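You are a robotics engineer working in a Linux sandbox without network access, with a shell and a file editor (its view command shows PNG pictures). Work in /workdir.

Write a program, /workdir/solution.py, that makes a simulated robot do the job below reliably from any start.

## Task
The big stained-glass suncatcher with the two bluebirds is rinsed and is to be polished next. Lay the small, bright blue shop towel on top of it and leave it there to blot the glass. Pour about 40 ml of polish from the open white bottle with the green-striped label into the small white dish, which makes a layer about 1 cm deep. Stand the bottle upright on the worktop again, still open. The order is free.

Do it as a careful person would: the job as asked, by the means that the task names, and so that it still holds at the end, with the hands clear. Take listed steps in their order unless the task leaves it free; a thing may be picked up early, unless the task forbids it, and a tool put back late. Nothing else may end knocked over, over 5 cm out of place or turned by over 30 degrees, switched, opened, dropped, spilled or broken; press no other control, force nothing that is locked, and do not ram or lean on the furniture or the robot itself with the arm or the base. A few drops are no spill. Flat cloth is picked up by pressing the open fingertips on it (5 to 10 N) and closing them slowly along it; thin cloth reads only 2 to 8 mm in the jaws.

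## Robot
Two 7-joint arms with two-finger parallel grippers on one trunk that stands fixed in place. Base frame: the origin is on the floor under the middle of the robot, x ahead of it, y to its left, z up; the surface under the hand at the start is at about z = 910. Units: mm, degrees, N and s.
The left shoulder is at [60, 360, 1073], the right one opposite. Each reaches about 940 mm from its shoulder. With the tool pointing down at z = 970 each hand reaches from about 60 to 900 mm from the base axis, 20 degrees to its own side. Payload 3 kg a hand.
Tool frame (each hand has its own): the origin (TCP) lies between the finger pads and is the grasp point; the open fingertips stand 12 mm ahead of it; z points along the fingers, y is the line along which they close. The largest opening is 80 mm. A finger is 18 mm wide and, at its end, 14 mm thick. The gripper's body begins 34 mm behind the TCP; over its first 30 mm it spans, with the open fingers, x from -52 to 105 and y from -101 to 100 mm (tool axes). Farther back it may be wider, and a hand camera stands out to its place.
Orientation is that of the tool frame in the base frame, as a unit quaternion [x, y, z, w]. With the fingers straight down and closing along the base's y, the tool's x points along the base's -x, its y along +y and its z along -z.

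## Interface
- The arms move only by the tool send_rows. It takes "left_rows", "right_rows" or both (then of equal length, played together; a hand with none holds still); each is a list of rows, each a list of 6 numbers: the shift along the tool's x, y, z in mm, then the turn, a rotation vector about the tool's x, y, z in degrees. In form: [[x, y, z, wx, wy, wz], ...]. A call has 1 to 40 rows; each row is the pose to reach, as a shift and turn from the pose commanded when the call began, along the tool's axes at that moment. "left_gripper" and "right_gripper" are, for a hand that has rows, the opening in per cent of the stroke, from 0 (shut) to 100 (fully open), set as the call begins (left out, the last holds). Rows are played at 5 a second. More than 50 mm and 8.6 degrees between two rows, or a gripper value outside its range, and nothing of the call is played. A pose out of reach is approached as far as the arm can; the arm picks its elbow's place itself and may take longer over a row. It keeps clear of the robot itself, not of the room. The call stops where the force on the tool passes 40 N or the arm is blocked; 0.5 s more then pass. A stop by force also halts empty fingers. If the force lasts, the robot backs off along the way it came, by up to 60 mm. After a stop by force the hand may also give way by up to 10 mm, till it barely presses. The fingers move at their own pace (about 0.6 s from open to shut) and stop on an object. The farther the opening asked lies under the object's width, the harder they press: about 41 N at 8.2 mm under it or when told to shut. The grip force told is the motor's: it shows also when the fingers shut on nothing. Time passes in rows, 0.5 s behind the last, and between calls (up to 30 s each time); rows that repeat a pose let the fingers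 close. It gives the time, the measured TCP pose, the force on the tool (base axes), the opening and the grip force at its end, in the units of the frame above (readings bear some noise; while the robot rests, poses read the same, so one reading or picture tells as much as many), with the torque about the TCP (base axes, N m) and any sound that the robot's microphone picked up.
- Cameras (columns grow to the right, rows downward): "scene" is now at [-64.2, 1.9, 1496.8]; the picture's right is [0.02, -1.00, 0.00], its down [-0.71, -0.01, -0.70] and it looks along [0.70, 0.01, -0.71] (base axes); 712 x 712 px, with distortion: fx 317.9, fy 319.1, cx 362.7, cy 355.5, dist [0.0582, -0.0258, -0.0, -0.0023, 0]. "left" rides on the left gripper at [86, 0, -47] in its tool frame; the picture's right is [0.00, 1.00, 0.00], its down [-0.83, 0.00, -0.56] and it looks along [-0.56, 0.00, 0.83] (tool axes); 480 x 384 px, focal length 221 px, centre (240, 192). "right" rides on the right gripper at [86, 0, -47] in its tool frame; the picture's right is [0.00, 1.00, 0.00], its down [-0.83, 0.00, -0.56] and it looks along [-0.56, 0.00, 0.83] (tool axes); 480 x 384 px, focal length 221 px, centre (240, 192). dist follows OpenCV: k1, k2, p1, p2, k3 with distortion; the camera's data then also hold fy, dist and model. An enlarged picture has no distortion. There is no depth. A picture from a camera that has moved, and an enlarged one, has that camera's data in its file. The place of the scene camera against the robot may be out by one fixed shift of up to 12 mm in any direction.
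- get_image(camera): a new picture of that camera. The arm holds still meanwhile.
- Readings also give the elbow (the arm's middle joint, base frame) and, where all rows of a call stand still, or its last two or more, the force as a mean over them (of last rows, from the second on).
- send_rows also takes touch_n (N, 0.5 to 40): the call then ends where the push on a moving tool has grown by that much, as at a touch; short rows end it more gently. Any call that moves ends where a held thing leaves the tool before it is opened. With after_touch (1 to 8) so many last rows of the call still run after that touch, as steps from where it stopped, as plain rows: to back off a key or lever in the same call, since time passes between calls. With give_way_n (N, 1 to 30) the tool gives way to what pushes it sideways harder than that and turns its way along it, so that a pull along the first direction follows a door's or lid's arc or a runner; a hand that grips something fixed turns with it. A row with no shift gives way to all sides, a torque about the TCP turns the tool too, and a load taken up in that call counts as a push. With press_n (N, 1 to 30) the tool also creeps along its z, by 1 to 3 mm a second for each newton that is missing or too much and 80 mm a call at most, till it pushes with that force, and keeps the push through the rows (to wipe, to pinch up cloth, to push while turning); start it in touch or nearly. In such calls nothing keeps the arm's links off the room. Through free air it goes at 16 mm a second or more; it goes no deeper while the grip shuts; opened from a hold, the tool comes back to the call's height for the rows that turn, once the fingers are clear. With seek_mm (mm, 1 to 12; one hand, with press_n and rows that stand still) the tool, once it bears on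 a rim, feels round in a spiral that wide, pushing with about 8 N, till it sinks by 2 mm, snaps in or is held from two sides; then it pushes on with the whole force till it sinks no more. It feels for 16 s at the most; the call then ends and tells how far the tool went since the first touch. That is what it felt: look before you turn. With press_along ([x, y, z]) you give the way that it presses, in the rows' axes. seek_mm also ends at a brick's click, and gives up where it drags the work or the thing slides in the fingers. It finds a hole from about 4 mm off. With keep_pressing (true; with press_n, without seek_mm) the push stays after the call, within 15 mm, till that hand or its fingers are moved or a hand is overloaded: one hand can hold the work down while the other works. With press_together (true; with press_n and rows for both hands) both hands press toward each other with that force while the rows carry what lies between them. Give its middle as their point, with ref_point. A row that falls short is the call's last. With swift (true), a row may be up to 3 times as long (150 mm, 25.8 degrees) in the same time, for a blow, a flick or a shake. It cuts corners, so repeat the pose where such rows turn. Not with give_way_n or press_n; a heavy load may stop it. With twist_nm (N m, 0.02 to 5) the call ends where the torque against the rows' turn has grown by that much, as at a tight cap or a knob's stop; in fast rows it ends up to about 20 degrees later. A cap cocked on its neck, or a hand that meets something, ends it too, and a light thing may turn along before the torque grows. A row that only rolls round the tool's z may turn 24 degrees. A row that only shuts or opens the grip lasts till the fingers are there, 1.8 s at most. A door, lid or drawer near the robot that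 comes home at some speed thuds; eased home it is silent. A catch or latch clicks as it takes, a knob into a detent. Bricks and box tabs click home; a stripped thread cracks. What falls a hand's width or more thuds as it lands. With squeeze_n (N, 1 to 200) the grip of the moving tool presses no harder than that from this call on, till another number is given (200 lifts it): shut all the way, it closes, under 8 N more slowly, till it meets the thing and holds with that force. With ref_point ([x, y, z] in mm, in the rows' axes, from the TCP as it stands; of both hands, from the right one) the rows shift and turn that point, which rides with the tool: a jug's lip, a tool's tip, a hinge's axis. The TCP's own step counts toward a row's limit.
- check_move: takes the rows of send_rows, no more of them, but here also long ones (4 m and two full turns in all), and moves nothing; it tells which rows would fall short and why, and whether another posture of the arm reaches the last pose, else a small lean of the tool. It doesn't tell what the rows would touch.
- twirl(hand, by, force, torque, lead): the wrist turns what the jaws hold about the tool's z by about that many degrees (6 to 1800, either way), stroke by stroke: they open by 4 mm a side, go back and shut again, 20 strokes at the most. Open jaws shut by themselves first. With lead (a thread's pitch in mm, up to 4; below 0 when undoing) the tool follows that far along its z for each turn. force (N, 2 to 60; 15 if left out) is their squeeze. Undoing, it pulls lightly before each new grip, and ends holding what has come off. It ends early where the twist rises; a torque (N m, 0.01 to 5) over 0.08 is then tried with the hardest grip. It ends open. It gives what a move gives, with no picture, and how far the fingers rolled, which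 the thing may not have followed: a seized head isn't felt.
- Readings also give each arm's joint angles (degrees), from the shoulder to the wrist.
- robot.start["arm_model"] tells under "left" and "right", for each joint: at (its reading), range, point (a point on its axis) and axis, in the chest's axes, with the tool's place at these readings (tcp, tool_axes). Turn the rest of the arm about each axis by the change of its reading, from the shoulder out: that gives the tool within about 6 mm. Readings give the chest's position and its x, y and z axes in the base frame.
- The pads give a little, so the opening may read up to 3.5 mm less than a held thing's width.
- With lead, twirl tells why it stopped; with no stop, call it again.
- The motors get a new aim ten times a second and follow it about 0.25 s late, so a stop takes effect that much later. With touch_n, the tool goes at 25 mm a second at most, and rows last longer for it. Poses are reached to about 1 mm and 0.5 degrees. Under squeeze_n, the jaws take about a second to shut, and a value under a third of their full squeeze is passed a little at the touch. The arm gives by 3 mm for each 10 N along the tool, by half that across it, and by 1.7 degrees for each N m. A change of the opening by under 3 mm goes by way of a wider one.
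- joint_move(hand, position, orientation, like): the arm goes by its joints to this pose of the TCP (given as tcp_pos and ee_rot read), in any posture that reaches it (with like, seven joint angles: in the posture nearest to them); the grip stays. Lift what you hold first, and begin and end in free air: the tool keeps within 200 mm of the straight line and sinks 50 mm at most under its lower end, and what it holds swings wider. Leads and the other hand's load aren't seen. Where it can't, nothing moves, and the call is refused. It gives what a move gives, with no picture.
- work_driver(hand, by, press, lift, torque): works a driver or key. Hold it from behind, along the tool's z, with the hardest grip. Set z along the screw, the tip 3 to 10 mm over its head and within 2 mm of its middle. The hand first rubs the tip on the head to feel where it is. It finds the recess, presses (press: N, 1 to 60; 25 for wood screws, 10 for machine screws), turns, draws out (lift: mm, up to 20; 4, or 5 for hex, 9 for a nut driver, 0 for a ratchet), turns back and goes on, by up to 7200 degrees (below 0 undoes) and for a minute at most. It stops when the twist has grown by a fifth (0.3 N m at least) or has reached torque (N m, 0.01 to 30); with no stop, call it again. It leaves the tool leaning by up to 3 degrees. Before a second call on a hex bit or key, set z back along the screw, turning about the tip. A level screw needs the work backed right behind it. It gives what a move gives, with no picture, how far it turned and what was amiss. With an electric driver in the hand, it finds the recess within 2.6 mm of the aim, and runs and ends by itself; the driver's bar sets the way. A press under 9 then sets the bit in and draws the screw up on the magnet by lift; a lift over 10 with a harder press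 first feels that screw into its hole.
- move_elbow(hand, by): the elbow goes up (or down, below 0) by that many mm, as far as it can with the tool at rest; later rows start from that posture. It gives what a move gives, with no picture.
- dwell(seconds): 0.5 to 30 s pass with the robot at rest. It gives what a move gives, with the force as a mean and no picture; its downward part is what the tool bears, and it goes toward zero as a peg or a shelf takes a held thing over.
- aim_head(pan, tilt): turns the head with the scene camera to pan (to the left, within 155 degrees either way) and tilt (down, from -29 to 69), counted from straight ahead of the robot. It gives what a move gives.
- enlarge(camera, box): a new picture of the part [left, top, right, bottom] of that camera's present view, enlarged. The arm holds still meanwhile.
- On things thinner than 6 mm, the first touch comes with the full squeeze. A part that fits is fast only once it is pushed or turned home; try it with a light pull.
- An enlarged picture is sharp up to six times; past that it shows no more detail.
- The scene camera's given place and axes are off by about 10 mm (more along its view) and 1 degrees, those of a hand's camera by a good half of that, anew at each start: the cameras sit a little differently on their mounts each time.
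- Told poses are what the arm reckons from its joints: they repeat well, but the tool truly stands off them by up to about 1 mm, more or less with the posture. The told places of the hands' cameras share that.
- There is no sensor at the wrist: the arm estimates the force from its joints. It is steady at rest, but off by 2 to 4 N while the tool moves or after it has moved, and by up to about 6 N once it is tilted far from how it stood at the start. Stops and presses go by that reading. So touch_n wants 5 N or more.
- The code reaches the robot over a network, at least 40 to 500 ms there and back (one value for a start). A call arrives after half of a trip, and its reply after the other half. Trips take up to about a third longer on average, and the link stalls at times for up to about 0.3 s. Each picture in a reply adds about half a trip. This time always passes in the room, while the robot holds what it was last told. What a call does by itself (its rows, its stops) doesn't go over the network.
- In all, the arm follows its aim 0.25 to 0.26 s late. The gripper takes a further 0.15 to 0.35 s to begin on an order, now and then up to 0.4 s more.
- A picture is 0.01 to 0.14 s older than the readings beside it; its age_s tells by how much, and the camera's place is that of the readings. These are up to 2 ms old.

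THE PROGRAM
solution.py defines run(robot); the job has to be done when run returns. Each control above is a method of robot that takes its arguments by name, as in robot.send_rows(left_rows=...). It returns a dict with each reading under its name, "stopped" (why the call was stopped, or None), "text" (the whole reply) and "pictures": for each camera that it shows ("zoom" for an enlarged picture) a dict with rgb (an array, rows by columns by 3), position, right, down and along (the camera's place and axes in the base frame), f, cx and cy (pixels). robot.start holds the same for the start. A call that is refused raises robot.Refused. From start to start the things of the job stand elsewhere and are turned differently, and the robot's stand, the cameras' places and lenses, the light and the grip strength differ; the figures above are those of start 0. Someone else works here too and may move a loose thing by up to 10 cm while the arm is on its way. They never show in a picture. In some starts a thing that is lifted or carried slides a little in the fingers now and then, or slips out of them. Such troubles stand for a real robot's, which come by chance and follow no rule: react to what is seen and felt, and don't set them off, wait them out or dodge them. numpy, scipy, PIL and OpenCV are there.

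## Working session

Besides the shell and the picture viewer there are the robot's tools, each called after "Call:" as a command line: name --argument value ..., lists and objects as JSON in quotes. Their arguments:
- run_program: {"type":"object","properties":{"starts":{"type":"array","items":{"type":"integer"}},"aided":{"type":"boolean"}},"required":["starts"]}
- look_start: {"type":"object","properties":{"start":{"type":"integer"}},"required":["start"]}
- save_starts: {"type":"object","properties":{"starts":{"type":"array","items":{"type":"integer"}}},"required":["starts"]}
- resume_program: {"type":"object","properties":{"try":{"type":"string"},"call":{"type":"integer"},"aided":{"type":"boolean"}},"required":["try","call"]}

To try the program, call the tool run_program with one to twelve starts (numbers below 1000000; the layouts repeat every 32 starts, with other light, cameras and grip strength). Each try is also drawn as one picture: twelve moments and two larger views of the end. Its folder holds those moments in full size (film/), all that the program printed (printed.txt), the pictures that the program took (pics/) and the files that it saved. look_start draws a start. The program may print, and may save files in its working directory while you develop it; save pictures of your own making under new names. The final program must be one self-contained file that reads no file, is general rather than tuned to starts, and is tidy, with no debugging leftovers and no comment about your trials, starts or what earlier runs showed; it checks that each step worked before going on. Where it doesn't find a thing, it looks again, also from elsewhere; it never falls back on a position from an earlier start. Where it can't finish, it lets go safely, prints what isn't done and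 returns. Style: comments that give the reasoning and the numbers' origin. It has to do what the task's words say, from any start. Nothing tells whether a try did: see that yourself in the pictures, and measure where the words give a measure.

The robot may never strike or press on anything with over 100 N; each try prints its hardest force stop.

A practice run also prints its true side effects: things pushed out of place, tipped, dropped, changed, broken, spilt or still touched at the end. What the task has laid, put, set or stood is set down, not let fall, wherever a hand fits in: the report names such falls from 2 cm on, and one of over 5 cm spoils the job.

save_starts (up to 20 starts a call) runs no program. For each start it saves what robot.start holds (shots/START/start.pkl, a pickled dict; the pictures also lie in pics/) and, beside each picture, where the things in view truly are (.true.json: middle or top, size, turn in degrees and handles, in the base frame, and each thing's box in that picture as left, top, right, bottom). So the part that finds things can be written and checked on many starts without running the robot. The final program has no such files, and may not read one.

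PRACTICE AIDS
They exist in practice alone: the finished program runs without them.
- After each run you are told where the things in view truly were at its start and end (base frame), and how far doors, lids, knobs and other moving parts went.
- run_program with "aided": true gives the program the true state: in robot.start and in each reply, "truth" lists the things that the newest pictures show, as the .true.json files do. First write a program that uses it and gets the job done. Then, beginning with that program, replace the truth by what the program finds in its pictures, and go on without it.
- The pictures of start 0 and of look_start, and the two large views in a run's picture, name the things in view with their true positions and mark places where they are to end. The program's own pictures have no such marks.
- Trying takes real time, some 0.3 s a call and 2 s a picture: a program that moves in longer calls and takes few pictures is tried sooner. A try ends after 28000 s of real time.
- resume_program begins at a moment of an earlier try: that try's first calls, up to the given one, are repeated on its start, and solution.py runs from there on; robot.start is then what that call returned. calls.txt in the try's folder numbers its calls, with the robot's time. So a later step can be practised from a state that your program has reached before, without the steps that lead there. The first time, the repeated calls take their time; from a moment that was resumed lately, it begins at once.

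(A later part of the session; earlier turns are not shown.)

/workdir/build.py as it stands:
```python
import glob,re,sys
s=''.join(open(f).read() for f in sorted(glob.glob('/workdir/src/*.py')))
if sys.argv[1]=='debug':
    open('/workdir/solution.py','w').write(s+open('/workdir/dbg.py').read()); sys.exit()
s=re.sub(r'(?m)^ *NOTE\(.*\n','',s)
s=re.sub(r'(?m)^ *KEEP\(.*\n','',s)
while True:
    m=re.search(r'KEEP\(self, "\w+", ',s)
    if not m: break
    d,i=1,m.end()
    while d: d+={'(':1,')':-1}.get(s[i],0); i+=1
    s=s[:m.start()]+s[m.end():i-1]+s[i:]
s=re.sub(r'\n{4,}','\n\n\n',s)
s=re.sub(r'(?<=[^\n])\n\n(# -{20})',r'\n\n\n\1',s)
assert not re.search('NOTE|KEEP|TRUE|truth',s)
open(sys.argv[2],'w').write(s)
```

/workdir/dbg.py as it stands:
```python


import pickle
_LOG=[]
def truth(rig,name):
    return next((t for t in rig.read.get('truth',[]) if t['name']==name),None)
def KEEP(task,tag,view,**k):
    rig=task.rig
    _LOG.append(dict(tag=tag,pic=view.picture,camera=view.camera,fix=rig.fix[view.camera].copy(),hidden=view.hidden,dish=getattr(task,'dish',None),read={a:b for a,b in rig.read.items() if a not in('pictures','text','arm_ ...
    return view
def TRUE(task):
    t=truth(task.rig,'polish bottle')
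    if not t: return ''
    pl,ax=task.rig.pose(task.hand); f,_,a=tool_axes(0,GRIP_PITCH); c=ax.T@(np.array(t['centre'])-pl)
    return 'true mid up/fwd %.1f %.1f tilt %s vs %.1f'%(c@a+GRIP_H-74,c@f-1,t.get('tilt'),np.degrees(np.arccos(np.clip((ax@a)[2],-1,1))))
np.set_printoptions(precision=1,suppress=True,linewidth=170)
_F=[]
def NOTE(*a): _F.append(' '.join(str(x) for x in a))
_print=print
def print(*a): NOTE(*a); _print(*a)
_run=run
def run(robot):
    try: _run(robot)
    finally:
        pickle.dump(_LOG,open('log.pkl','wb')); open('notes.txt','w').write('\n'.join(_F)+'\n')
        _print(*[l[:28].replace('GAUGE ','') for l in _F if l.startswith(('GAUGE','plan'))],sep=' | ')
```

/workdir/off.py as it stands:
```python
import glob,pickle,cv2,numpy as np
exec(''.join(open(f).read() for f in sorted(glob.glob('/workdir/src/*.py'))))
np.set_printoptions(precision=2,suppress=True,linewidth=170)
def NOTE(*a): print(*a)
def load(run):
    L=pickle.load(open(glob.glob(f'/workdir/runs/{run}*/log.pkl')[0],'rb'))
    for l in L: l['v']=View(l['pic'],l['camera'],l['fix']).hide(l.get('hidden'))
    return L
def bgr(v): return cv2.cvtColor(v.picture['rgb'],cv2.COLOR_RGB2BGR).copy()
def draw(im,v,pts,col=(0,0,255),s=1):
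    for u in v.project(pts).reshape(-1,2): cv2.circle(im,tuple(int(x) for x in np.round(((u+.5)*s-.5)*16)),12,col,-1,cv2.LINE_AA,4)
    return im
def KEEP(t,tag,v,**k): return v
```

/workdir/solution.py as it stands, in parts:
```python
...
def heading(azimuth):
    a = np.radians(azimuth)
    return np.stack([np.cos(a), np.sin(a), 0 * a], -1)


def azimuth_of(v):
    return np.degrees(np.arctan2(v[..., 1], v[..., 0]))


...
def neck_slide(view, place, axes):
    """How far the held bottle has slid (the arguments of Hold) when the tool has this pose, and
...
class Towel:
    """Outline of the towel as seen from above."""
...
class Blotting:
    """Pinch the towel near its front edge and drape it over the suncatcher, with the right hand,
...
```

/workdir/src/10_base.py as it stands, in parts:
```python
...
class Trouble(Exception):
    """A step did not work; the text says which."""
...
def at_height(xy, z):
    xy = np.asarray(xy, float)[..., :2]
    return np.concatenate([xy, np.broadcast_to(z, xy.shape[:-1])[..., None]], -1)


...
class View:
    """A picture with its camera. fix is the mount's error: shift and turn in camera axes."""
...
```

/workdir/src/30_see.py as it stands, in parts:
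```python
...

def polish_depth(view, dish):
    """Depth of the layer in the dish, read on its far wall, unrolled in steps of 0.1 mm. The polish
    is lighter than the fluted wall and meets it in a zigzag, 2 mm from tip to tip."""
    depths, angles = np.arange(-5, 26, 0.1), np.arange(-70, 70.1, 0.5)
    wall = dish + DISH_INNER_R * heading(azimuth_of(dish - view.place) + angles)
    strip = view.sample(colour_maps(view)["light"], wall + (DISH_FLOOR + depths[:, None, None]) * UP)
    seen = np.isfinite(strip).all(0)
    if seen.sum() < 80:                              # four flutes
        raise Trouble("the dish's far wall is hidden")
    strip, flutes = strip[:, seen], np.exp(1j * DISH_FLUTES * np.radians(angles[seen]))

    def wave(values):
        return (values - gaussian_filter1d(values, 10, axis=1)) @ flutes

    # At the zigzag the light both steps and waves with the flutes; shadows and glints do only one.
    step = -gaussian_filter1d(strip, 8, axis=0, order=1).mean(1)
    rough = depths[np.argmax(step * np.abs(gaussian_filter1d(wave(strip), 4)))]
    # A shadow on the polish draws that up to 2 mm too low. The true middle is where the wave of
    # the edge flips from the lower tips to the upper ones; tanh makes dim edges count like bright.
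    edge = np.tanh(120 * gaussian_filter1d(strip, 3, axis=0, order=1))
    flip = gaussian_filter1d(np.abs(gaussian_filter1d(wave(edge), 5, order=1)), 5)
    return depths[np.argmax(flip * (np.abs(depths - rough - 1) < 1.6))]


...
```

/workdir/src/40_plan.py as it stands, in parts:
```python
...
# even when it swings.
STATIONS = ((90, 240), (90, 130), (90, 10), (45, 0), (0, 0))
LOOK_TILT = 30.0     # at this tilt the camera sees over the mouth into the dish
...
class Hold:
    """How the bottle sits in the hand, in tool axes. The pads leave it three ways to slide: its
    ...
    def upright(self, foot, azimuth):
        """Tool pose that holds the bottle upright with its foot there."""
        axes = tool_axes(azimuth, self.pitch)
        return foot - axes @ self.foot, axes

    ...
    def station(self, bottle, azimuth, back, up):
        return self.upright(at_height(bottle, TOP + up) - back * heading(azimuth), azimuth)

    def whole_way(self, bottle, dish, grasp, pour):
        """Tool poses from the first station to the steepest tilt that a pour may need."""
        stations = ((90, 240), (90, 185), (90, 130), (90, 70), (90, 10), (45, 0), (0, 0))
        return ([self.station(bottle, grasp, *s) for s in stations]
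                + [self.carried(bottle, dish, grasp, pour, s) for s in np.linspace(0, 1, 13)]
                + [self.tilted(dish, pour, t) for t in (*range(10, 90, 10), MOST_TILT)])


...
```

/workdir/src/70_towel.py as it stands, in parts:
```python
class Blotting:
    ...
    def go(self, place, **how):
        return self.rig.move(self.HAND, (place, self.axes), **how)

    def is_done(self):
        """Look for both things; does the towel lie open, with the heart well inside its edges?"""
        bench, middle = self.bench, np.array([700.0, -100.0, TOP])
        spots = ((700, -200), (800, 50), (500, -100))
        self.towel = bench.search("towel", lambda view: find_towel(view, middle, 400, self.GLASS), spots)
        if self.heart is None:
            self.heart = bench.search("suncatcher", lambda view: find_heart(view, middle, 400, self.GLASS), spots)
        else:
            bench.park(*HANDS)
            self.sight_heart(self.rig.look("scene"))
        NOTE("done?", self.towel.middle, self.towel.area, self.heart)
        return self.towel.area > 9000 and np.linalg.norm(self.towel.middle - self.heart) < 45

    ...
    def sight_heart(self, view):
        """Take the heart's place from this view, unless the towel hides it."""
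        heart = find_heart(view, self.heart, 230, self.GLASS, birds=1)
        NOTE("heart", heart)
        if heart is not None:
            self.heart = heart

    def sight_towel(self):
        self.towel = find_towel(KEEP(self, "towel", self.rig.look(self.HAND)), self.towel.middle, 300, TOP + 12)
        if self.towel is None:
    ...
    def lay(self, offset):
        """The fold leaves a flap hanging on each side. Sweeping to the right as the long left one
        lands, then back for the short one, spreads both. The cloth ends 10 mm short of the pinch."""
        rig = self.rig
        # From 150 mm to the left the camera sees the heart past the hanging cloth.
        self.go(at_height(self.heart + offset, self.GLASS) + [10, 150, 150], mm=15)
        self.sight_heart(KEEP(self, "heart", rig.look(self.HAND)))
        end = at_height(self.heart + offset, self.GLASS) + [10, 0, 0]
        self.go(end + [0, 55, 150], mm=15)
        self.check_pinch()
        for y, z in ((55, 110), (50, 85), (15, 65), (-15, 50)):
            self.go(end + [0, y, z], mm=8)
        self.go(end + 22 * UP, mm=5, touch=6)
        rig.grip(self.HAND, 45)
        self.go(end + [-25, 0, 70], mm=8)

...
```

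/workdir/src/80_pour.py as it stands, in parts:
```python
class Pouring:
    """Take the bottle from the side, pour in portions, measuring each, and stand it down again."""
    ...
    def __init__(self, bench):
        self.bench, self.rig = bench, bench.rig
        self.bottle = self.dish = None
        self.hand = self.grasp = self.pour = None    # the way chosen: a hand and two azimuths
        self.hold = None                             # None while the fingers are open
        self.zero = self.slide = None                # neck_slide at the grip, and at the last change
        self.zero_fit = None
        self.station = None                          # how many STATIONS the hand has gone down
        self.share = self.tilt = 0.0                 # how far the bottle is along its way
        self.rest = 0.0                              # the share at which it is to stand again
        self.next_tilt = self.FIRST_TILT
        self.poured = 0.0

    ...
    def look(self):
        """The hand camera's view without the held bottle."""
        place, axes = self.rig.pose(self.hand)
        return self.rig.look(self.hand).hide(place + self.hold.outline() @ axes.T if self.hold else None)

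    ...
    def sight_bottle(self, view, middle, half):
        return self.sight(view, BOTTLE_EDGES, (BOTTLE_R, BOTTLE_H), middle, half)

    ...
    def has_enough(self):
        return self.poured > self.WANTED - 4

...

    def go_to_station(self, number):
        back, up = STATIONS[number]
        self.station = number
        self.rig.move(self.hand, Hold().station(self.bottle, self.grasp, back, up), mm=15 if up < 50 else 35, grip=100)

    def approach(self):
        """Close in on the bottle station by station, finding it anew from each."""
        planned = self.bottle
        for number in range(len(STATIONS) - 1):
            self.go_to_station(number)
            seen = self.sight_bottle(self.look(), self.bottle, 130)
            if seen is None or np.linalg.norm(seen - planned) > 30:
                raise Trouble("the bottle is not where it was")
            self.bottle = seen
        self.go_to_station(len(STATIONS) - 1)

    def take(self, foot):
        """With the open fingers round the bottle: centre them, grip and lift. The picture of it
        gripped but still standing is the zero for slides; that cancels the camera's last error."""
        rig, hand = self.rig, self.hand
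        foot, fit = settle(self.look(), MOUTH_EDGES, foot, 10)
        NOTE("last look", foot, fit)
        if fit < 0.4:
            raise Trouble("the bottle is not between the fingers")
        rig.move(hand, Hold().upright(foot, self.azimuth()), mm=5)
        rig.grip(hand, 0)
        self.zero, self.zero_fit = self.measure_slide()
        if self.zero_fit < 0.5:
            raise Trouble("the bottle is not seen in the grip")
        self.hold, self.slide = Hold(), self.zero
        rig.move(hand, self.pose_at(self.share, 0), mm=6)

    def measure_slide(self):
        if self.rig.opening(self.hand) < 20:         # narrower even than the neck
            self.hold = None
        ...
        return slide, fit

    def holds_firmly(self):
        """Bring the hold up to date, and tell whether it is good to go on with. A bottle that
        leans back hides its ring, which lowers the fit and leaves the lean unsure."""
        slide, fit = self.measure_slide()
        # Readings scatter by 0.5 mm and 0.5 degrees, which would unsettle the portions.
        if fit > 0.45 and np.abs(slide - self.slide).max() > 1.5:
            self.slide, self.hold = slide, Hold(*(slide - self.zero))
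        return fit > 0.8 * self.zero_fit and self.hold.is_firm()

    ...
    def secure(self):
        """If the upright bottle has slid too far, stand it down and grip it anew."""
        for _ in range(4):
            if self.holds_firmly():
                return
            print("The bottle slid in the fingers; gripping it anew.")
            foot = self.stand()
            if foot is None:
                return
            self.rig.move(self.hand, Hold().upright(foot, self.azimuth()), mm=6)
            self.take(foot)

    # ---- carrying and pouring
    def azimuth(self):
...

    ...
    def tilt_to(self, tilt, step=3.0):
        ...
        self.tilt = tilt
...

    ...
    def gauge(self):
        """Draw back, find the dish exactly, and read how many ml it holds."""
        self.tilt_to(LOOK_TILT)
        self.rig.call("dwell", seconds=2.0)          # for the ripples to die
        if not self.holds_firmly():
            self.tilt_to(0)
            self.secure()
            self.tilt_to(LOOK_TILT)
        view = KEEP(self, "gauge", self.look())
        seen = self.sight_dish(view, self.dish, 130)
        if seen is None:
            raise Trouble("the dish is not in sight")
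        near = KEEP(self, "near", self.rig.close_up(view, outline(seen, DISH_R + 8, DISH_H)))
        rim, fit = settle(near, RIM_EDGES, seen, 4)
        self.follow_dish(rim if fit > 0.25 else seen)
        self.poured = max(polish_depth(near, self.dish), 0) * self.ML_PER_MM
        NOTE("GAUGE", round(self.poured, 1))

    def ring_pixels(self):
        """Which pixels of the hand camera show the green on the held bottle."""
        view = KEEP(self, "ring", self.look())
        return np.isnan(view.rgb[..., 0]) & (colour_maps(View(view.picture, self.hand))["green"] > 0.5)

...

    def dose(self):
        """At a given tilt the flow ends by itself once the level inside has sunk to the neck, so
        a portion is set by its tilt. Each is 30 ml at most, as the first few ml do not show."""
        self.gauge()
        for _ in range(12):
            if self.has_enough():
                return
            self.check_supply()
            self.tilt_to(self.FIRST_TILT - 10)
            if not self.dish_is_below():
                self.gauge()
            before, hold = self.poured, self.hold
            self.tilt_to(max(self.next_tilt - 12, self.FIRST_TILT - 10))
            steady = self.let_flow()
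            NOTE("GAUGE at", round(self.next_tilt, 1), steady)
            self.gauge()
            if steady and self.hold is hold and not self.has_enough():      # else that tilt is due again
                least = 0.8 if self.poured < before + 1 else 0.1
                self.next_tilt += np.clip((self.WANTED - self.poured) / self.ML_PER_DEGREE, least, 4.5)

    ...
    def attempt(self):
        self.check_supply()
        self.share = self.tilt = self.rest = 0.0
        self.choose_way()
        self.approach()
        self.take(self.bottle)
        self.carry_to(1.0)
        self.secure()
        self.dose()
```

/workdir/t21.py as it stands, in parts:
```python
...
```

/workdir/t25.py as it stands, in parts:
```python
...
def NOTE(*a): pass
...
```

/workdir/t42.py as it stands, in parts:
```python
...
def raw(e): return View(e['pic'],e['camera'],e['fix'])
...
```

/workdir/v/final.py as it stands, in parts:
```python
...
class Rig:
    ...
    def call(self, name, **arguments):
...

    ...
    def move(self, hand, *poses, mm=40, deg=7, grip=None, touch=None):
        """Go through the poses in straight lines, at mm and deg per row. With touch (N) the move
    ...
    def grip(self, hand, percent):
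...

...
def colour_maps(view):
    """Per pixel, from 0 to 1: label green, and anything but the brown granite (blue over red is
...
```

View /workdir/v/holds.png

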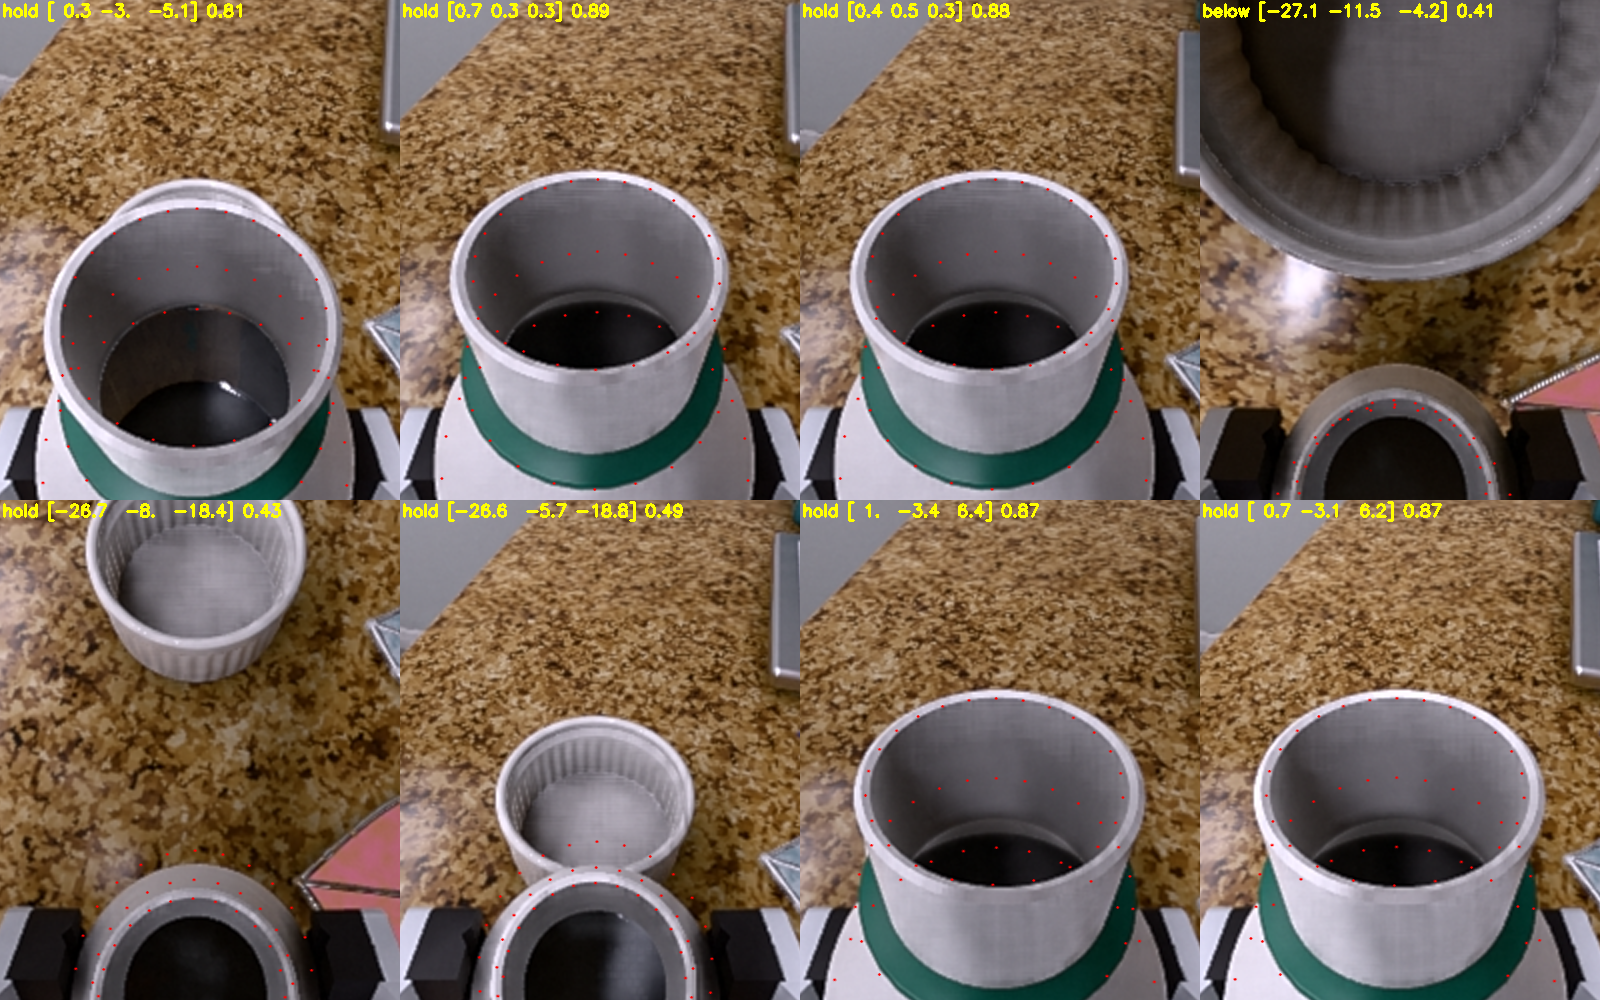

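```bash
cd /workdir && cat > t43.py <<'EOF'
from t42 import *
import re
def ring(e): return np.isnan(e['v'].rgb[...,0])&(colour_maps(raw(e))['green']>0.5)
Z=[]
for p in sorted(glob.glob('runs/02[457]*/log.pkl')):
    run=p.split('/')[1]; L=load(run); g=None; out=[]
    for i,e in enumerate(L):
        if e['tag']=='gauge': g=ring(e)
        if e['tag']=='below':
            r=ring(e); out.append('%.2f'%((r&g).sum()/max(g.sum(),1)))
    print(run[9:],g.sum(),*out,end=' | ')
    Z+=[[float(x) for x in m.split()] for m in re.findall(r'last look.*\nslide \[(.*?)\]',open(f'runs/{run}/notes.txt').read())]
Z=np.array(Z); print('\n',len(Z),np.sort(np.abs(Z),0)[-5:])
EOF
python t43.py
```

```text
51 1638 0.60 0.99 0.99 0.99 | 53 2145 0.99 0.99 0.99 | 56 2392 1.00 1.00 1.00 | 60 1760 0.78 0.99 0.99 1.00 1.00 | 61 6621 0.93 0.98 0.99 | 77 2502 0.82 0.99 0.98 0.99 0.99 | 100 2416 0.99 0.99 0.99 | 101 2226 0.99 0.99 0.99 | 102 2983 1.00 1.00 1.00 | 105 2388 0.98 0.99 0.98 | 107 4427 0.99 0.99 1.00 | 111 3624 0.99 0.99 0.99 | 113 2252 0.98 0.98 0.98 | 114 2836 0.98 0.97 0.97 | 116 3915 0.99 0.99 0.99 | 118 2836 0.99 0.99 0.99 | 96 2536 0.98 0.98 0.98 | 98 3429 0.99 1.00 1.00 | 132 3342 0.47 0.00 0.99 0.99 | 135 1910 0.99 0.18 | 144 2968 0.99 0.99 0.71 1.00 1.00 | 152 1831 1.00 0.99 0.99 | 
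 35 [[1.6 1.1 1. ]
 [1.8 1.3 1.2]
 [1.9 1.4 1.5]
 [2.  3.4 1.9]
 [2.2 6.4 6.4]]
```

```bash
cd /workdir && cp -r src src_old3 && python - <<'EOF'
def sub(p,a,b):
    s=open(p).read(); assert s.count(a)==1,(p,a); open(p,'w').write(s.replace(a,b))
P='src/80_pour.py'
sub(P,'''        self.zero = self.slide = None                # neck_slide at the grip, and at the last change
        self.zero_fit = None
''','''        self.slide = None                            # neck_slide when the hold last changed
        self.zero = self.zero_fit = None             # the camera's error in it, and its fit at the grip
        self.ring = None                             # pixels of the held bottle's green ring
''')
sub(P,'''    def go_to_station(self, number):
        back, up = STATIONS[number]
        self.station = number
        self.rig.move(self.hand, Hold().station(self.bottle, self.grasp, back, up), mm=15 if up < 50 else 35, grip=100)

    def approach(self):
        """Close in on the bottle station by station, finding it anew from each."""
        planned = self.bottle
        for number in range(len(STATIONS) - 1):
            self.go_to_station(number)
            seen = self.sight_bottle(self.look(), self.bottle, 130)
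            if seen is None or np.linalg.norm(seen - planned) > 30:
                raise Trouble("the bottle is not where it was")
            self.bottle = seen
        self.go_to_station(len(STATIONS) - 1)
''','''    def approach(self, expected, first):
        """Close in on the bottle from the first station on, finding it anew from each. Returns
        its foot, with the open fingers round it."""
        foot = expected
        for self.station in range(first, len(STATIONS)):
            back, up = STATIONS[self.station]
            self.rig.move(self.hand, Hold().station(foot, self.azimuth(), back, up), mm=12 if up < 50 else 35)
            if back == 0:
                return foot
            foot = self.sight_bottle(self.look(), foot, 130)
            if foot is None or np.linalg.norm(foot - expected) > 30:
                raise Trouble("the bottle is not where it was")
''')
sub(P,'''        """With the open fingers round the bottle: centre them, grip and lift. The picture of it
        gripped but still standing is the zero for slides; that cancels the camera's last error."""''',
'''        """Centre the fingers, grip and lift. The picture of the bottle gripped but still standing
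        is the zero for slides, which cancels the camera's last error of up to 2 mm and 2 degrees;
        more than that is a crooked grip."""''')
sub(P,'''        self.zero, self.zero_fit = self.measure_slide()
        if self.zero_fit < 0.5:
            raise Trouble("the bottle is not seen in the grip")
        self.hold, self.slide = Hold(), self.zero
''','''        self.slide, self.zero_fit = self.measure_slide()
        if self.zero_fit < 0.5:
            raise Trouble("the bottle is not seen in the grip")
        self.zero = self.slide if np.abs(self.slide).max() < 3 else np.zeros(3)
        self.hold = Hold(*(self.slide - self.zero))
''')
sub(P,'''        leans back hides its ring, which lowers the fit and leaves the lean unsure."""''',
'''        leans back hides its ring, which halves the fit and leaves the lean unsure."""''')
sub(P,'if fit > 0.45 and np.abs','if fit > 0.35 and np.abs')
sub(P,'''        """If the upright bottle has slid too far, stand it down and grip it anew."""''',
'''        """If the upright bottle has slid too far, stand it down and grip it anew. The hand draws
        back a station first: the bottle may stand 20 mm from where it is thought to."""''')
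sub(P,'''            self.rig.move(self.hand, Hold().upright(foot, self.azimuth()), mm=6)
            self.take(foot)
''','''            self.take(self.approach(foot, len(STATIONS) - 2))
''')
sub(P,'''        view = KEEP(self, "gauge", self.look())
''','''        view = KEEP(self, "gauge", self.look())
        self.ring = ring_pixels(view)
''')
a=open(P).read(); i=a.index('    def ring_pixels(self):'); j=a.index('    def dose(self):')
open(P,'w').write(a[:i]+'''    def ring_stays(self):
        """Whether the ring is where the last picture had it. A quarter of its pixels change when
        the bottle turns by about a degree."""
        before, self.ring = self.ring, ring_pixels(KEEP(self, "ring", self.look()))
        NOTE("ring", round((self.ring & before).sum() / (before.sum() + 1), 2))
        return (self.ring & before).sum() > 0.75 * before.sum()

    def let_flow(self):
        """Tilt slowly, or the polish would slop out, and give the flow 8 s to end. A bottle that
        has turned in the fingers might give far too much, so this then breaks off (False)."""
        end = np.inf
        while self.ring_stays():
            if self.rig.read["t"] > end:
                return True
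            if self.tilt < self.next_tilt:
                self.tilt_to(min(self.tilt + 4, self.next_tilt), step=0.7)
                end = self.rig.read["t"] + 8 if self.tilt == self.next_tilt else np.inf
            else:
                self.rig.call("dwell", seconds=0.6)
        return False

'''+a[j:])
sub(P,'''        self.approach()
        self.take(self.bottle)
''','''        self.rig.grip(self.hand, 100)
        self.bottle = self.approach(self.bottle, 0)
        self.take(self.bottle)
''')
sub(P,'''        for _ in range(12):
            if self.has_enough():''','''        for _ in range(15):
            if self.has_enough():''')
sub('src/30_see.py','''def polish_depth(view''','''def ring_pixels(view):
    """Which pixels show green on the held bottle, the part that the view hides."""
    return np.isnan(view.rgb[..., 0]) & (colour_maps(View(view.picture, view.camera))["green"] > 0.5)


def polish_depth(view''')
sub('src/40_plan.py','''STATIONS = ((90, 240), (90, 130), (90, 10), (45, 0), (0, 0))''','''STATIONS = ((90, 240), (90, 130), (90, 10), (45, 10), (0, 0))''')
sub('src/40_plan.py','''        stations = ((90, 240), (90, 185), (90, 130), (90, 70), (90, 10), (45, 0), (0, 0))
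''','''        stations = sorted(STATIONS + ((90, 185), (90, 70)), reverse=True)
''')
T='src/70_towel.py'
sub(T,'''        """Take the heart's place from this view, unless the towel hides it."""''','''        """Take the heart's place from this view; False if the towel hides it."""''')
sub(T,'''            self.heart = heart

''','''            self.heart = heart
        return heart is not None

''')
sub(T,'''        # From 150 mm to the left the camera sees the heart past the hanging cloth.
        self.go(at_height(self.heart + offset, self.GLASS) + [10, 150, 150], mm=15)
        self.sight_heart(KEEP(self, "heart", rig.look(self.HAND)))
''','''        # From 150 mm to the left the camera sees the heart past the hanging cloth; from 100 mm
        # more, also if the suncatcher has been moved that way.
        for y in (150, 250):
            self.go(at_height(self.heart + offset, self.GLASS) + [10, y, 150], mm=15)
            if self.sight_heart(KEEP(self, "heart", rig.look(self.HAND))):
                break
''')
sub(T,'''self.towel.middle - self.heart) < 45''','''self.towel.middle - self.heart) < 55''')
sub(T,'''        """Look for both things; does the towel lie open, with the heart well inside its edges?"""''',
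'''        """Look for both things. Does the towel, of 140 by 160 mm, lie at least 40 % open, with
        the heart inside its edges?"""''')
EOF
grep -B1 -A3 -n "slide \[.*6\.4" runs/02[457]*/notes.txt | grep -A1 "last look" | cut -c1-110; python build.py debug && python -c "import solution" && python t21.py > v/plans_new2.txt; diff <(cut -d']' -f3 v/plans_new.txt | cut -d' ' -f3-5) <(cut -d']' -f3 v/plans_new2.txt| cut -d' ' -f3-5)
```

```text
runs/024_start61/notes.txt-77-last look [413.1 113.3 910. ] 0.67627686
runs/024_start61/notes.txt:78:slide [ 0.7 -6.4 -1.9] 0.52 51.1 
--
runs/027_start132/notes.txt-104-last look [479.7 624.1 910. ] 0.8118181
runs/027_start132/notes.txt:105:slide [ 1.  -3.4  6.4] 0.87 50.0 
```

```bash
cd /workdir && python - <<'EOF'
def sub(p,a,b):
    s=open(p).read(); assert s.count(a)==1,(p,a); open(p,'w').write(s.replace(a,b))
sub('src/80_pour.py','''        for self.station in range(first, len(STATIONS)):
            back, up = STATIONS[self.station]
''','''        for number, (back, up) in enumerate(STATIONS[first:], first):
            self.station = number
''')
EOF
cat > inj.py <<'EOF'

_R=[None]
_bd,_pd=Blotting.is_done,Pouring.is_done
def _b(self):
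    r=_bd(self)
    if not hasattr(self,'inj'):
        self.inj=1; _R[0]=np.random.default_rng(int(abs(self.rig.robot.start['right_tcp_pos'][0]*10)))
        a,b=_R[0].uniform(110,270),_R[0].uniform(0,360)
        self.towel=Towel(self.towel.points+95*heading(a),2.0); self.heart=self.heart+95*heading(b); NOTE('INJ towel/heart',round(a),round(b))
    return r
def _p(self):
    r=_pd(self)
    if not hasattr(self,'inj'):
        self.inj=1; a=azimuth_of(self.bottle-self.dish)+_R[0].uniform(-80,80); self.bottle=self.bottle+90*heading(a); NOTE('INJ bottle',round(a))
    elif self.inj==1:
        self.inj=2; a=azimuth_of(self.dish-self.bottle)+_R[0].uniform(-90,90); self.dish=self.dish+90*heading(a); NOTE('INJ dish',round(a))
    return r
Blotting.is_done,Pouring.is_done=_b,_p
EOF
python build.py debug && cat inj.py >> solution.py && python -c "import solution"
```

```text
(no output)
```

Call:
run_program --starts '[132,144,61,77]'

```text
start 132: the program ran to its end; ended at 446 s after 316 calls; force stops 0; side effects: none; picture: runs/028_start132/film.png
truly, at the start (base frame, mm): shop towel middle [911.0, 36.0, 919.0], its own corners [[841.0, 114.0, 916.0], [846.0, -48.0, 922.0], [984.0, -27.0, 937.0], [981.0, 110.0, 925.0]], 82% lying open; bluebird suncatcher middle [713.0, -182.0, 923.0], turned -88.0 degrees; polish bottle middle [339.0, 167.0, 984.0], turned -2.0 degrees; polish dish middle [462.0, 682.0, 933.0], turned 160.0 degrees; granite worktop top [630.0, 622.0, 910.0], turned -90.0 degrees; heart suncatcher middle [593.0, 570.0, 912.0], turned -82.0 degrees; leaf suncatcher middle [619.0, 684.0, 912.0], turned -96.0 degrees; stained paper towel middle [690.0, 382.0, 911.0], its own corners [[554.0, 499.0, 910.0], [548.0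, 272.0, 910.0], [826.0, 264.0, 911.0], [832.0, 492.0, 910.0]], 100% lying open; polish bottle cap middle [400.0, 50.0, 918.0], turned -90.0 degrees; star suncatcher middle [747.0, 573.0, 912.0], turned -76.0 degrees; supply unit drawer middle [514.0, 530.0, 788.0], slid to 0.0 (shut 0.0, open 475.0); stained paper towel middle [685.0, 145.0, 911.0], its own corners [[543.0, 255.0, 910.0], [549.0, 28.0, 911.0], [827.0, 35.0, 912.0], [821.0, 262.0, 911.0]], 100% lying open; fresh paper towel middle [877.0, -100.0, 1393.0], its own corners [[859.0, 13.0, 1289.0], [858.0, -213.0, 1289.0], [945.0, -213.0, 1446.0], [945.0, 13.0, 1446.0]], 42% lying open
truly, at the end (base frame, mm): shop towel middle [703.0, -177.0, 934.0], its own corners [[624.0, -112.0, 945.0], [641.0, -249.0, 934.0], [780.0, -242.0, 925.0], [764.0, -100.0, 945.0]], 76% lying open; bluebird suncatcher middle [713.0, -182.0, 923.0], turned -88.0 degrees; polish bottle middle [339.0, 166.0, 984.0], turned 0.0 degrees; polish dish middle [462.0, 682.0, 933.0], turned 160.0 degrees; granite worktop top [630.0, 622.0, 910.0], turned -90.0 degrees; bottle cap middle [536.0, -708.0, 939.0], turned -152.0 degrees
truly, parts that move: supply unit drawer slides from 0 (shut) to 475 (open) mm: 0 at the start, 0 to 0 on the way, 0 at the end; towel unit drawer slides from 0 (shut) to 475 (open) mm: 0 at the start, 0 to 0 on the way, 0 at the end; mixer tap spout turns from 0 (shut) to 60 (open) degrees: 0 at the start, 0 to 0 on the way, 0 at the end; tap lever turns from 0 (shut) to 40 (open) degrees: 0 at the start, 0 to 0 on the way, 0 at the end
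While pouring the polish and standing the bottle up again: the bottle is not where it was.
While pouring the polish and standing the bottle up again: the dish is not where it was.
Done: pouring the polish and standing the bottle up again
Done: laying the towel on the suncatcher
The dish holds about 38 ml.
plan 1.11 left 174.0 120.0 [ | plan 1.2 left 105.0 105.0 [  | plan 1.2 left 105.0 105.0 [- | 0.0 | at 82.0 True | 0.0 | at 86.5 True | 24.8 | at 88.6 True | 38.4

start 144: the program ran to its end; ended at 386 s after 237 calls; force stops 0; side effects: none; picture: runs/028_start144/film.png
truly, at the start (base frame, mm): shop towel middle [861.0, 36.0, 919.0], its own corners [[791.0, 114.0, 916.0], [796.0, -48.0, 922.0], [934.0, -27.0, 937.0], [931.0, 110.0, 925.0]], 82% lying open; bluebird suncatcher middle [663.0, -182.0, 923.0], turned -88.0 degrees; polish bottle middle [427.0, 262.0, 984.0], turned -116.0 degrees; polish dish middle [304.0, 299.0, 933.0], turned -51.0 degrees; granite worktop top [580.0, 622.0, 910.0], turned -90.0 degrees; fresh paper towel middle [827.0, -100.0, 1393.0], its own corners [[809.0, 13.0, 1289.0], [808.0, -213.0, 1289.0], [895.0, -213.0, 1446.0], [895.0, 13.0, 1446.0]], 42% lying open; mixer tap spout middle [702.0, -375.0, 1188.0], turned to 0.0 degrees (shut 0.0, open 60.0); stained paper towel middle [640.0, 382.0, 911.0], its own corners [[504.0, 500.0, 910.0], [498.0, 272.0, 910.0], [776.0, 264.0, 911.0], [782.0, 492.0, 910.0]], 100% lying open; polish bottle cap middle [350.0, 50.0, 918.0], turned -90.0 degrees; heart suncatcher middle [543.0, 570.0, 912.0], turned -82.0 degrees; patina bottle cap middle [885.0, 354.0, 1053.0], turned -100.0 degrees; diamond suncatcher middle [923.0, 330.0, 1434.0], turned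 -90.0 degrees; stained paper towel middle [635.0, 145.0, 911.0], its own corners [[493.0, 255.0, 910.0], [499.0, 28.0, 911.0], [777.0, 35.0, 912.0], [771.0, 262.0, 911.0]], 100% lying open
truly, at the end (base frame, mm): shop towel middle [657.0, -179.0, 934.0], its own corners [[577.0, -120.0, 943.0], [593.0, -248.0, 932.0], [732.0, -243.0, 926.0], [716.0, -102.0, 945.0]], 75% lying open; bluebird suncatcher middle [663.0, -182.0, 923.0], turned -88.0 degrees; polish bottle middle [424.0, 261.0, 984.0], turned -123.0 degrees; polish dish middle [304.0, 299.0, 933.0], turned -51.0 degrees; granite worktop top [580.0, 622.0, 910.0], turned -90.0 degrees; bottle cap middle [486.0, -708.0, 939.0], turned -152.0 degrees; mixer tap spout middle [702.0, -375.0, 1188.0], turned to 0.0 degrees (shut 0.0, open 60.0)
truly, parts that move: mixer tap spout turns from 0 (shut) to 60 (open) degrees: 0 at the start, 0 to 0 on the way, 0 at the end; towel unit drawer slides from 0 (shut) to 475 (open) mm: 0 at the start, 0 to 0 on the way, 0 at the end; tap lever turns from 0 (shut) to 40 (open) degrees: 0 at the start, 0 to 0 on the way, 0 at the end; supply unit drawer slides from 0 (shut) to 475 (open) mm: 0 at the start, 0 to 0 on the way, 0 at the end
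While pouring the polish and standing the bottle up again: the bottle is not where it was.
While pouring the polish and standing the bottle up again: the dish is not where it was.
Done: pouring the polish and standing the bottle up again
Done: laying the towel on the suncatcher
The dish holds about 42 ml.
plan 0.7 right 114.0 150.0 [ | plan 0.55 right -216.0 -180. | plan 0.73 right 132.0 150.0  | 1.2 | at 82.0 True | 1.2 | at 86.5 True | 14.0 | at 90.1 True | 42.4

start 61: the program ran to its end; ended at 381 s after 253 calls; force stops 0; side effects: none; picture: runs/028_start61/film.png
truly, at the start (base frame, mm): shop towel middle [911.0, -64.0, 919.0], its own corners [[841.0, 14.0, 916.0], [846.0, -148.0, 922.0], [984.0, -126.0, 937.0], [981.0, 10.0, 925.0]], 82% lying open; bluebird suncatcher middle [713.0, -282.0, 923.0], turned -88.0 degrees; polish bottle middle [407.0, 154.0, 984.0], turned -7.0 degrees; polish dish middle [355.0, 38.0, 933.0], turned -76.0 degrees; granite worktop top [629.0, 523.0, 910.0], turned -90.0 degrees; mixer tap spout middle [752.0, -475.0, 1188.0], turned to 0.0 degrees (shut 0.0, open 60.0); patina bottle cap middle [897.0, 200.0, 1053.0], turned -100.0 degrees; fresh paper towel middle [877.0, -200.0, 1393.0], its own corners [[859.0, -87.0, 1289.0], [858.0, -313.0, 1289.0], [945.0, -313.0, 1446.0], [945.0, -87.0, 1446.0]], 42% lying open; stained paper towel middle [685.0, 45.0, 911.0], its own corners [[543.0, 155.0, 910.0], [549.0, -72.0, 911.0], [827.0, -65.0, 912.0], [821.0, 162.0, 911.0]], 100% lying open; stained paper towel middle [690.0, 282.0, 911.0], its own corners [[554.0, 400.0, 910.0], [548.0, 172.0, 910.0], [826.0, 164.0, 911.0], [832.0, 392.0, 910.0]], 100% lying open; patina bottle middle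 [897.0, 200.0, 984.0], turned -100.0 degrees; polish bottle cap middle [400.0, -50.0, 918.0], turned -90.0 degrees
truly, at the end (base frame, mm): shop towel middle [705.0, -276.0, 934.0], its own corners [[624.0, -215.0, 945.0], [643.0, -347.0, 934.0], [783.0, -342.0, 926.0], [763.0, -197.0, 945.0]], 77% lying open; bluebird suncatcher middle [713.0, -282.0, 923.0], turned -88.0 degrees; polish bottle middle [407.0, 154.0, 984.0], turned -6.0 degrees; polish dish middle [355.0, 38.0, 933.0], turned -76.0 degrees; granite worktop top [629.0, 523.0, 910.0], turned -90.0 degrees; mixer tap spout middle [752.0, -475.0, 1188.0], turned to 0.0 degrees (shut 0.0, open 60.0)
truly, parts that move: mixer tap spout turns from 0 (shut) to 60 (open) degrees: 0 at the start, 0 to 0 on the way, 0 at the end; towel unit drawer slides from 0 (shut) to 475 (open) mm: 0 at the start, 0 to 0 on the way, 0 at the end; tap lever turns from 0 (shut) to 40 (open) degrees: 0 at the start, 0 to 0 on the way, 0 at the end; supply unit drawer slides from 0 (shut) to 475 (open) mm: 0 at the start, 0 to 0 on the way, 0 at the end
While pouring the polish and standing the bottle up again: the bottle is not where it was.
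While pouring the polish and standing the bottle up again: the dish is not where it was.
Done: pouring the polish and standing the bottle up again
Done: laying the towel on the suncatcher
The dish holds about 36 ml.
plan 1.08 left -114.0 -150.0 | plan 1.06 left -132.0 -150.0 | plan 1.11 left -132.0 -150.0 | 0.0 | at 82.0 True | 0.0 | at 86.5 True | 22.8 | at 88.9 True | 36.4

start 77: the program ran to its end; ended at 451 s after 341 calls; force stops 0; side effects: none; picture: runs/028_start77/film.png
truly, at the start (base frame, mm): shop towel middle [911.0, -14.0, 919.0], its own corners [[841.0, 64.0, 916.0], [846.0, -98.0, 922.0], [984.0, -76.0, 937.0], [981.0, 60.0, 925.0]], 82% lying open; bluebird suncatcher middle [713.0, -232.0, 923.0], turned -88.0 degrees; polish bottle middle [477.0, 48.0, 984.0], turned 171.0 degrees; polish dish middle [408.0, 424.0, 933.0], turned -74.0 degrees; granite worktop top [629.0, 573.0, 910.0], turned -90.0 degrees; polish bottle cap middle [400.0, 0.0, 918.0], turned -90.0 degrees; fresh paper towel middle [877.0, -150.0, 1393.0], its own corners [[859.0, -37.0, 1289.0], [858.0, -263.0, 1289.0], [945.0, -263.0, 1446.0], [945.0, -37.0, 1446.0]], 42% lying open; stained paper towel middle [690.0, 332.0, 911.0], its own corners [[554.0, 450.0, 910.0], [548.0, 222.0, 910.0], [826.0, 214.0, 911.0], [832.0, 442.0, 910.0]], 100% lying open; stained paper towel middle [685.0, 95.0, 911.0], its own corners [[543.0, 205.0, 910.0], [549.0, -22.0, 911.0], [827.0, -15.0, 912.0], [821.0, 212.0, 911.0]], 100% lying open; heart suncatcher middle [593.0, 520.0, 912.0], turned -82.0 degrees; mixer tap spout middle [752.0, -425.0, 1188.0], turned to 0.0 degrees (shut 0.0, open 60.0); star suncatcher middle [747.0, 523.0, 912.0], turned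 -76.0 degrees; patina bottle cap middle [935.0, 312.0, 1053.0], turned -100.0 degrees; diamond suncatcher middle [973.0, 280.0, 1434.0], turned -90.0 degrees; leaf suncatcher middle [619.0, 635.0, 912.0], turned -96.0 degrees
truly, at the end (base frame, mm): shop towel middle [705.0, -226.0, 933.0], its own corners [[626.0, -162.0, 945.0], [642.0, -300.0, 936.0], [781.0, -294.0, 928.0], [765.0, -149.0, 944.0]], 78% lying open; bluebird suncatcher middle [713.0, -232.0, 923.0], turned -88.0 degrees; polish bottle middle [478.0, 47.0, 984.0], turned 165.0 degrees; polish dish middle [408.0, 424.0, 933.0], turned -74.0 degrees; granite worktop top [629.0, 573.0, 910.0], turned -90.0 degrees; bottle cap middle [536.0, -758.0, 939.0], turned -152.0 degrees; mixer tap spout middle [752.0, -425.0, 1188.0], turned to 0.0 degrees (shut 0.0, open 60.0)
truly, parts that move: mixer tap spout turns from 0 (shut) to 60 (open) degrees: 0 at the start, 0 to 0 on the way, 0 at the end; towel unit drawer slides from 0 (shut) to 475 (open) mm: 0 at the start, 0 to 0 on the way, 0 at the end; tap lever turns from 0 (shut) to 40 (open) degrees: 0 at the start, 0 to 0 on the way, 0 at the end; supply unit drawer slides from 0 (shut) to 475 (open) mm: 0 at the start, 0 to 0 on the way, 0 at the end
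While pouring the polish and standing the bottle up again: the bottle is not where it was.
The bottle slid in the fingers; gripping it anew.
While pouring the polish and standing the bottle up again: the dish is not where it was.
The bottle slid in the fingers; gripping it anew.
Done: pouring the polish and standing the bottle up again
Done: laying the towel on the suncatcher
The dish holds about 44 ml.
plan 0.71 left -120.0 -120.0 | plan 1.1 left -105.0 -105.0  | plan 0.7 left -120.0 -120.0  | 0.0 | at 82.0 True | 0.0 | at 86.5 True | 14.0 | at 90.1 True | 43.6
```

```bash
cd /workdir && grep -A4 "^The bottle slid" runs/028_start77/notes.txt | cut -c1-80; python build.py final solution.py && python -c "import solution" && cp solution.py v/final_a.py && awk 'length>120' solution.py; grep -nE "open\(|pickle|start [0-9]|trial|earlier|debug" solution.py; sed -n '/^class Pouring/,/def look(self):/p;/def approach/,/def stand/p;/def gauge/,/def check_supply/p' solution.py | grep -v '^$' | tail -n +18
```

```text
The bottle slid in the fingers; gripping it anew.
down -0.1 [-2.5, -2.4, 1.7] 
sight left (26.0, 148.0) [469.  -11.7 910. ] 0.21
sight left (26.0, 148.0) [477.7  49.8 910. ] 0.55
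last look [477.6  49.7 910. ] 0.78484863
--
The bottle slid in the fingers; gripping it anew.
down 0.5 [-2.0, -2.3, 1.0] 
sight left (26.0, 148.0) [451.2  -6.  910. ] 0.16
sight left (26.0, 148.0) [478.4  49.2 910. ] 0.5
sight left (26.0, 148.0) [478.4  49.2 910. ] 0.49
        self.rest = 0.0                              # the share at which it is to stand again
        self.next_tilt = self.FIRST_TILT
        self.poured = 0.0
    # ---- looking
    def look(self):
    def approach(self, expected, first):
        """Close in on the bottle from the first station on, finding it anew from each. Returns
        its foot, with the open fingers round it."""
        foot = expected
        for number, (back, up) in enumerate(STATIONS[first:], first):
            self.station = number
            self.rig.move(self.hand, Hold().station(foot, self.azimuth(), back, up), mm=12 if up < 50 else 35)
            if back == 0:
                return foot
            foot = self.sight_bottle(self.look(), foot, 130)
            if foot is None or np.linalg.norm(foot - expected) > 30:
                raise Trouble("the bottle is not where it was")
    def take(self, foot):
        """Centre the fingers, grip and lift. The picture of the bottle gripped but still standing
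        is the zero for slides, which cancels the camera's last error of up to 2 mm and 2 degrees;
        more than that is a crooked grip."""
        rig, hand = self.rig, self.hand
        foot, fit = settle(self.look(), MOUTH_EDGES, foot, 10)
        if fit < 0.4:
            raise Trouble("the bottle is not between the fingers")
        rig.move(hand, Hold().upright(foot, self.azimuth()), mm=5)
        rig.grip(hand, 0)
        self.slide, self.zero_fit = self.measure_slide()
        if self.zero_fit < 0.5:
            raise Trouble("the bottle is not seen in the grip")
        self.zero = self.slide if np.abs(self.slide).max() < 3 else np.zeros(3)
        self.hold = Hold(*(self.slide - self.zero))
        rig.move(hand, self.pose_at(self.share, 0), mm=6)
    def measure_slide(self):
        if self.rig.opening(self.hand) < 20:         # narrower even than the neck
            self.hold = None
            raise Trouble("the bottle is not in the fingers")
        slide, fit = neck_slide(self.rig.look(self.hand), *self.rig.pose(self.hand))
        return slide, fit
    def holds_firmly(self):
        """Bring the hold up to date, and tell whether it is good to go on with. A bottle that
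        leans back hides its ring, which halves the fit and leaves the lean unsure."""
        slide, fit = self.measure_slide()
        # Readings scatter by 0.5 mm and 0.5 degrees, which would unsettle the portions.
        if fit > 0.35 and np.abs(slide - self.slide).max() > 1.5:
            self.slide, self.hold = slide, Hold(*(slide - self.zero))
        return fit > 0.8 * self.zero_fit and self.hold.is_firm()
    def stand(self, within=2.0):
    def gauge(self):
        """Draw back, find the dish exactly, and read how many ml it holds."""
        self.tilt_to(LOOK_TILT)
        self.rig.call("dwell", seconds=2.0)          # for the ripples to die
        if not self.holds_firmly():
            self.tilt_to(0)
            self.secure()
            self.tilt_to(LOOK_TILT)
        view = self.look()
        self.ring = ring_pixels(view)
        seen = self.sight_dish(view, self.dish, 130)
        if seen is None:
            raise Trouble("the dish is not in sight")
        near = self.rig.close_up(view, outline(seen, DISH_R + 8, DISH_H))
        rim, fit = settle(near, RIM_EDGES, seen, 4)
        self.follow_dish(rim if fit > 0.25 else seen)
        self.poured = max(polish_depth(near, self.dish), 0) * self.ML_PER_MM
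    def ring_stays(self):
        """Whether the ring is where the last picture had it. A quarter of its pixels change when
        the bottle turns by about a degree."""
        before, self.ring = self.ring, ring_pixels(self.look())
        return (self.ring & before).sum() > 0.75 * before.sum()
    def let_flow(self):
        """Tilt slowly, or the polish would slop out, and give the flow 8 s to end. A bottle that
        has turned in the fingers might give far too much, so this then breaks off (False)."""
        end = np.inf
        while self.ring_stays():
            if self.rig.read["t"] > end:
                return True
            if self.tilt < self.next_tilt:
                self.tilt_to(min(self.tilt + 4, self.next_tilt), step=0.7)
                end = self.rig.read["t"] + 8 if self.tilt == self.next_tilt else np.inf
            else:
                self.rig.call("dwell", seconds=0.6)
        return False
    def dose(self):
        """At a given tilt the flow ends by itself once the level inside has sunk to the neck, so
        a portion is set by its tilt. Each is 30 ml at most, as the first few ml do not show."""
        self.gauge()
        for _ in range(15):
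            if self.has_enough():
                return
            self.check_supply()
            self.tilt_to(self.FIRST_TILT - 10)
            if not self.dish_is_below():
                self.gauge()
            before, hold = self.poured, self.hold
            self.tilt_to(max(self.next_tilt - 12, self.FIRST_TILT - 10))
            steady = self.let_flow()
            self.gauge()
            if steady and self.hold is hold and not self.has_enough():      # else that tilt is due again
                least = 0.8 if self.poured < before + 1 else 0.1
                self.next_tilt += np.clip((self.WANTED - self.poured) / self.ML_PER_DEGREE, least, 4.5)
    def check_supply(self):
```

```bash
cd /workdir && python - <<'EOF'
s=open('build.py').read()
s=s.replace("assert not re.search","s=re.sub(r'slide, fit = (neck_slide.*)\\n +return slide, fit',r'return \\1',s)\nassert not re.search")
open('build.py','w').write(s)
EOF
python build.py final solution.py && python -c "import solution" && cp solution.py v/final_a.py && grep -A5 "def measure_slide" solution.py
```

```text
    def measure_slide(self):
        if self.rig.opening(self.hand) < 20:         # narrower even than the neck
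            self.hold = None
            raise Trouble("the bottle is not in the fingers")
        return neck_slide(self.rig.look(self.hand), *self.rig.pose(self.hand))
```

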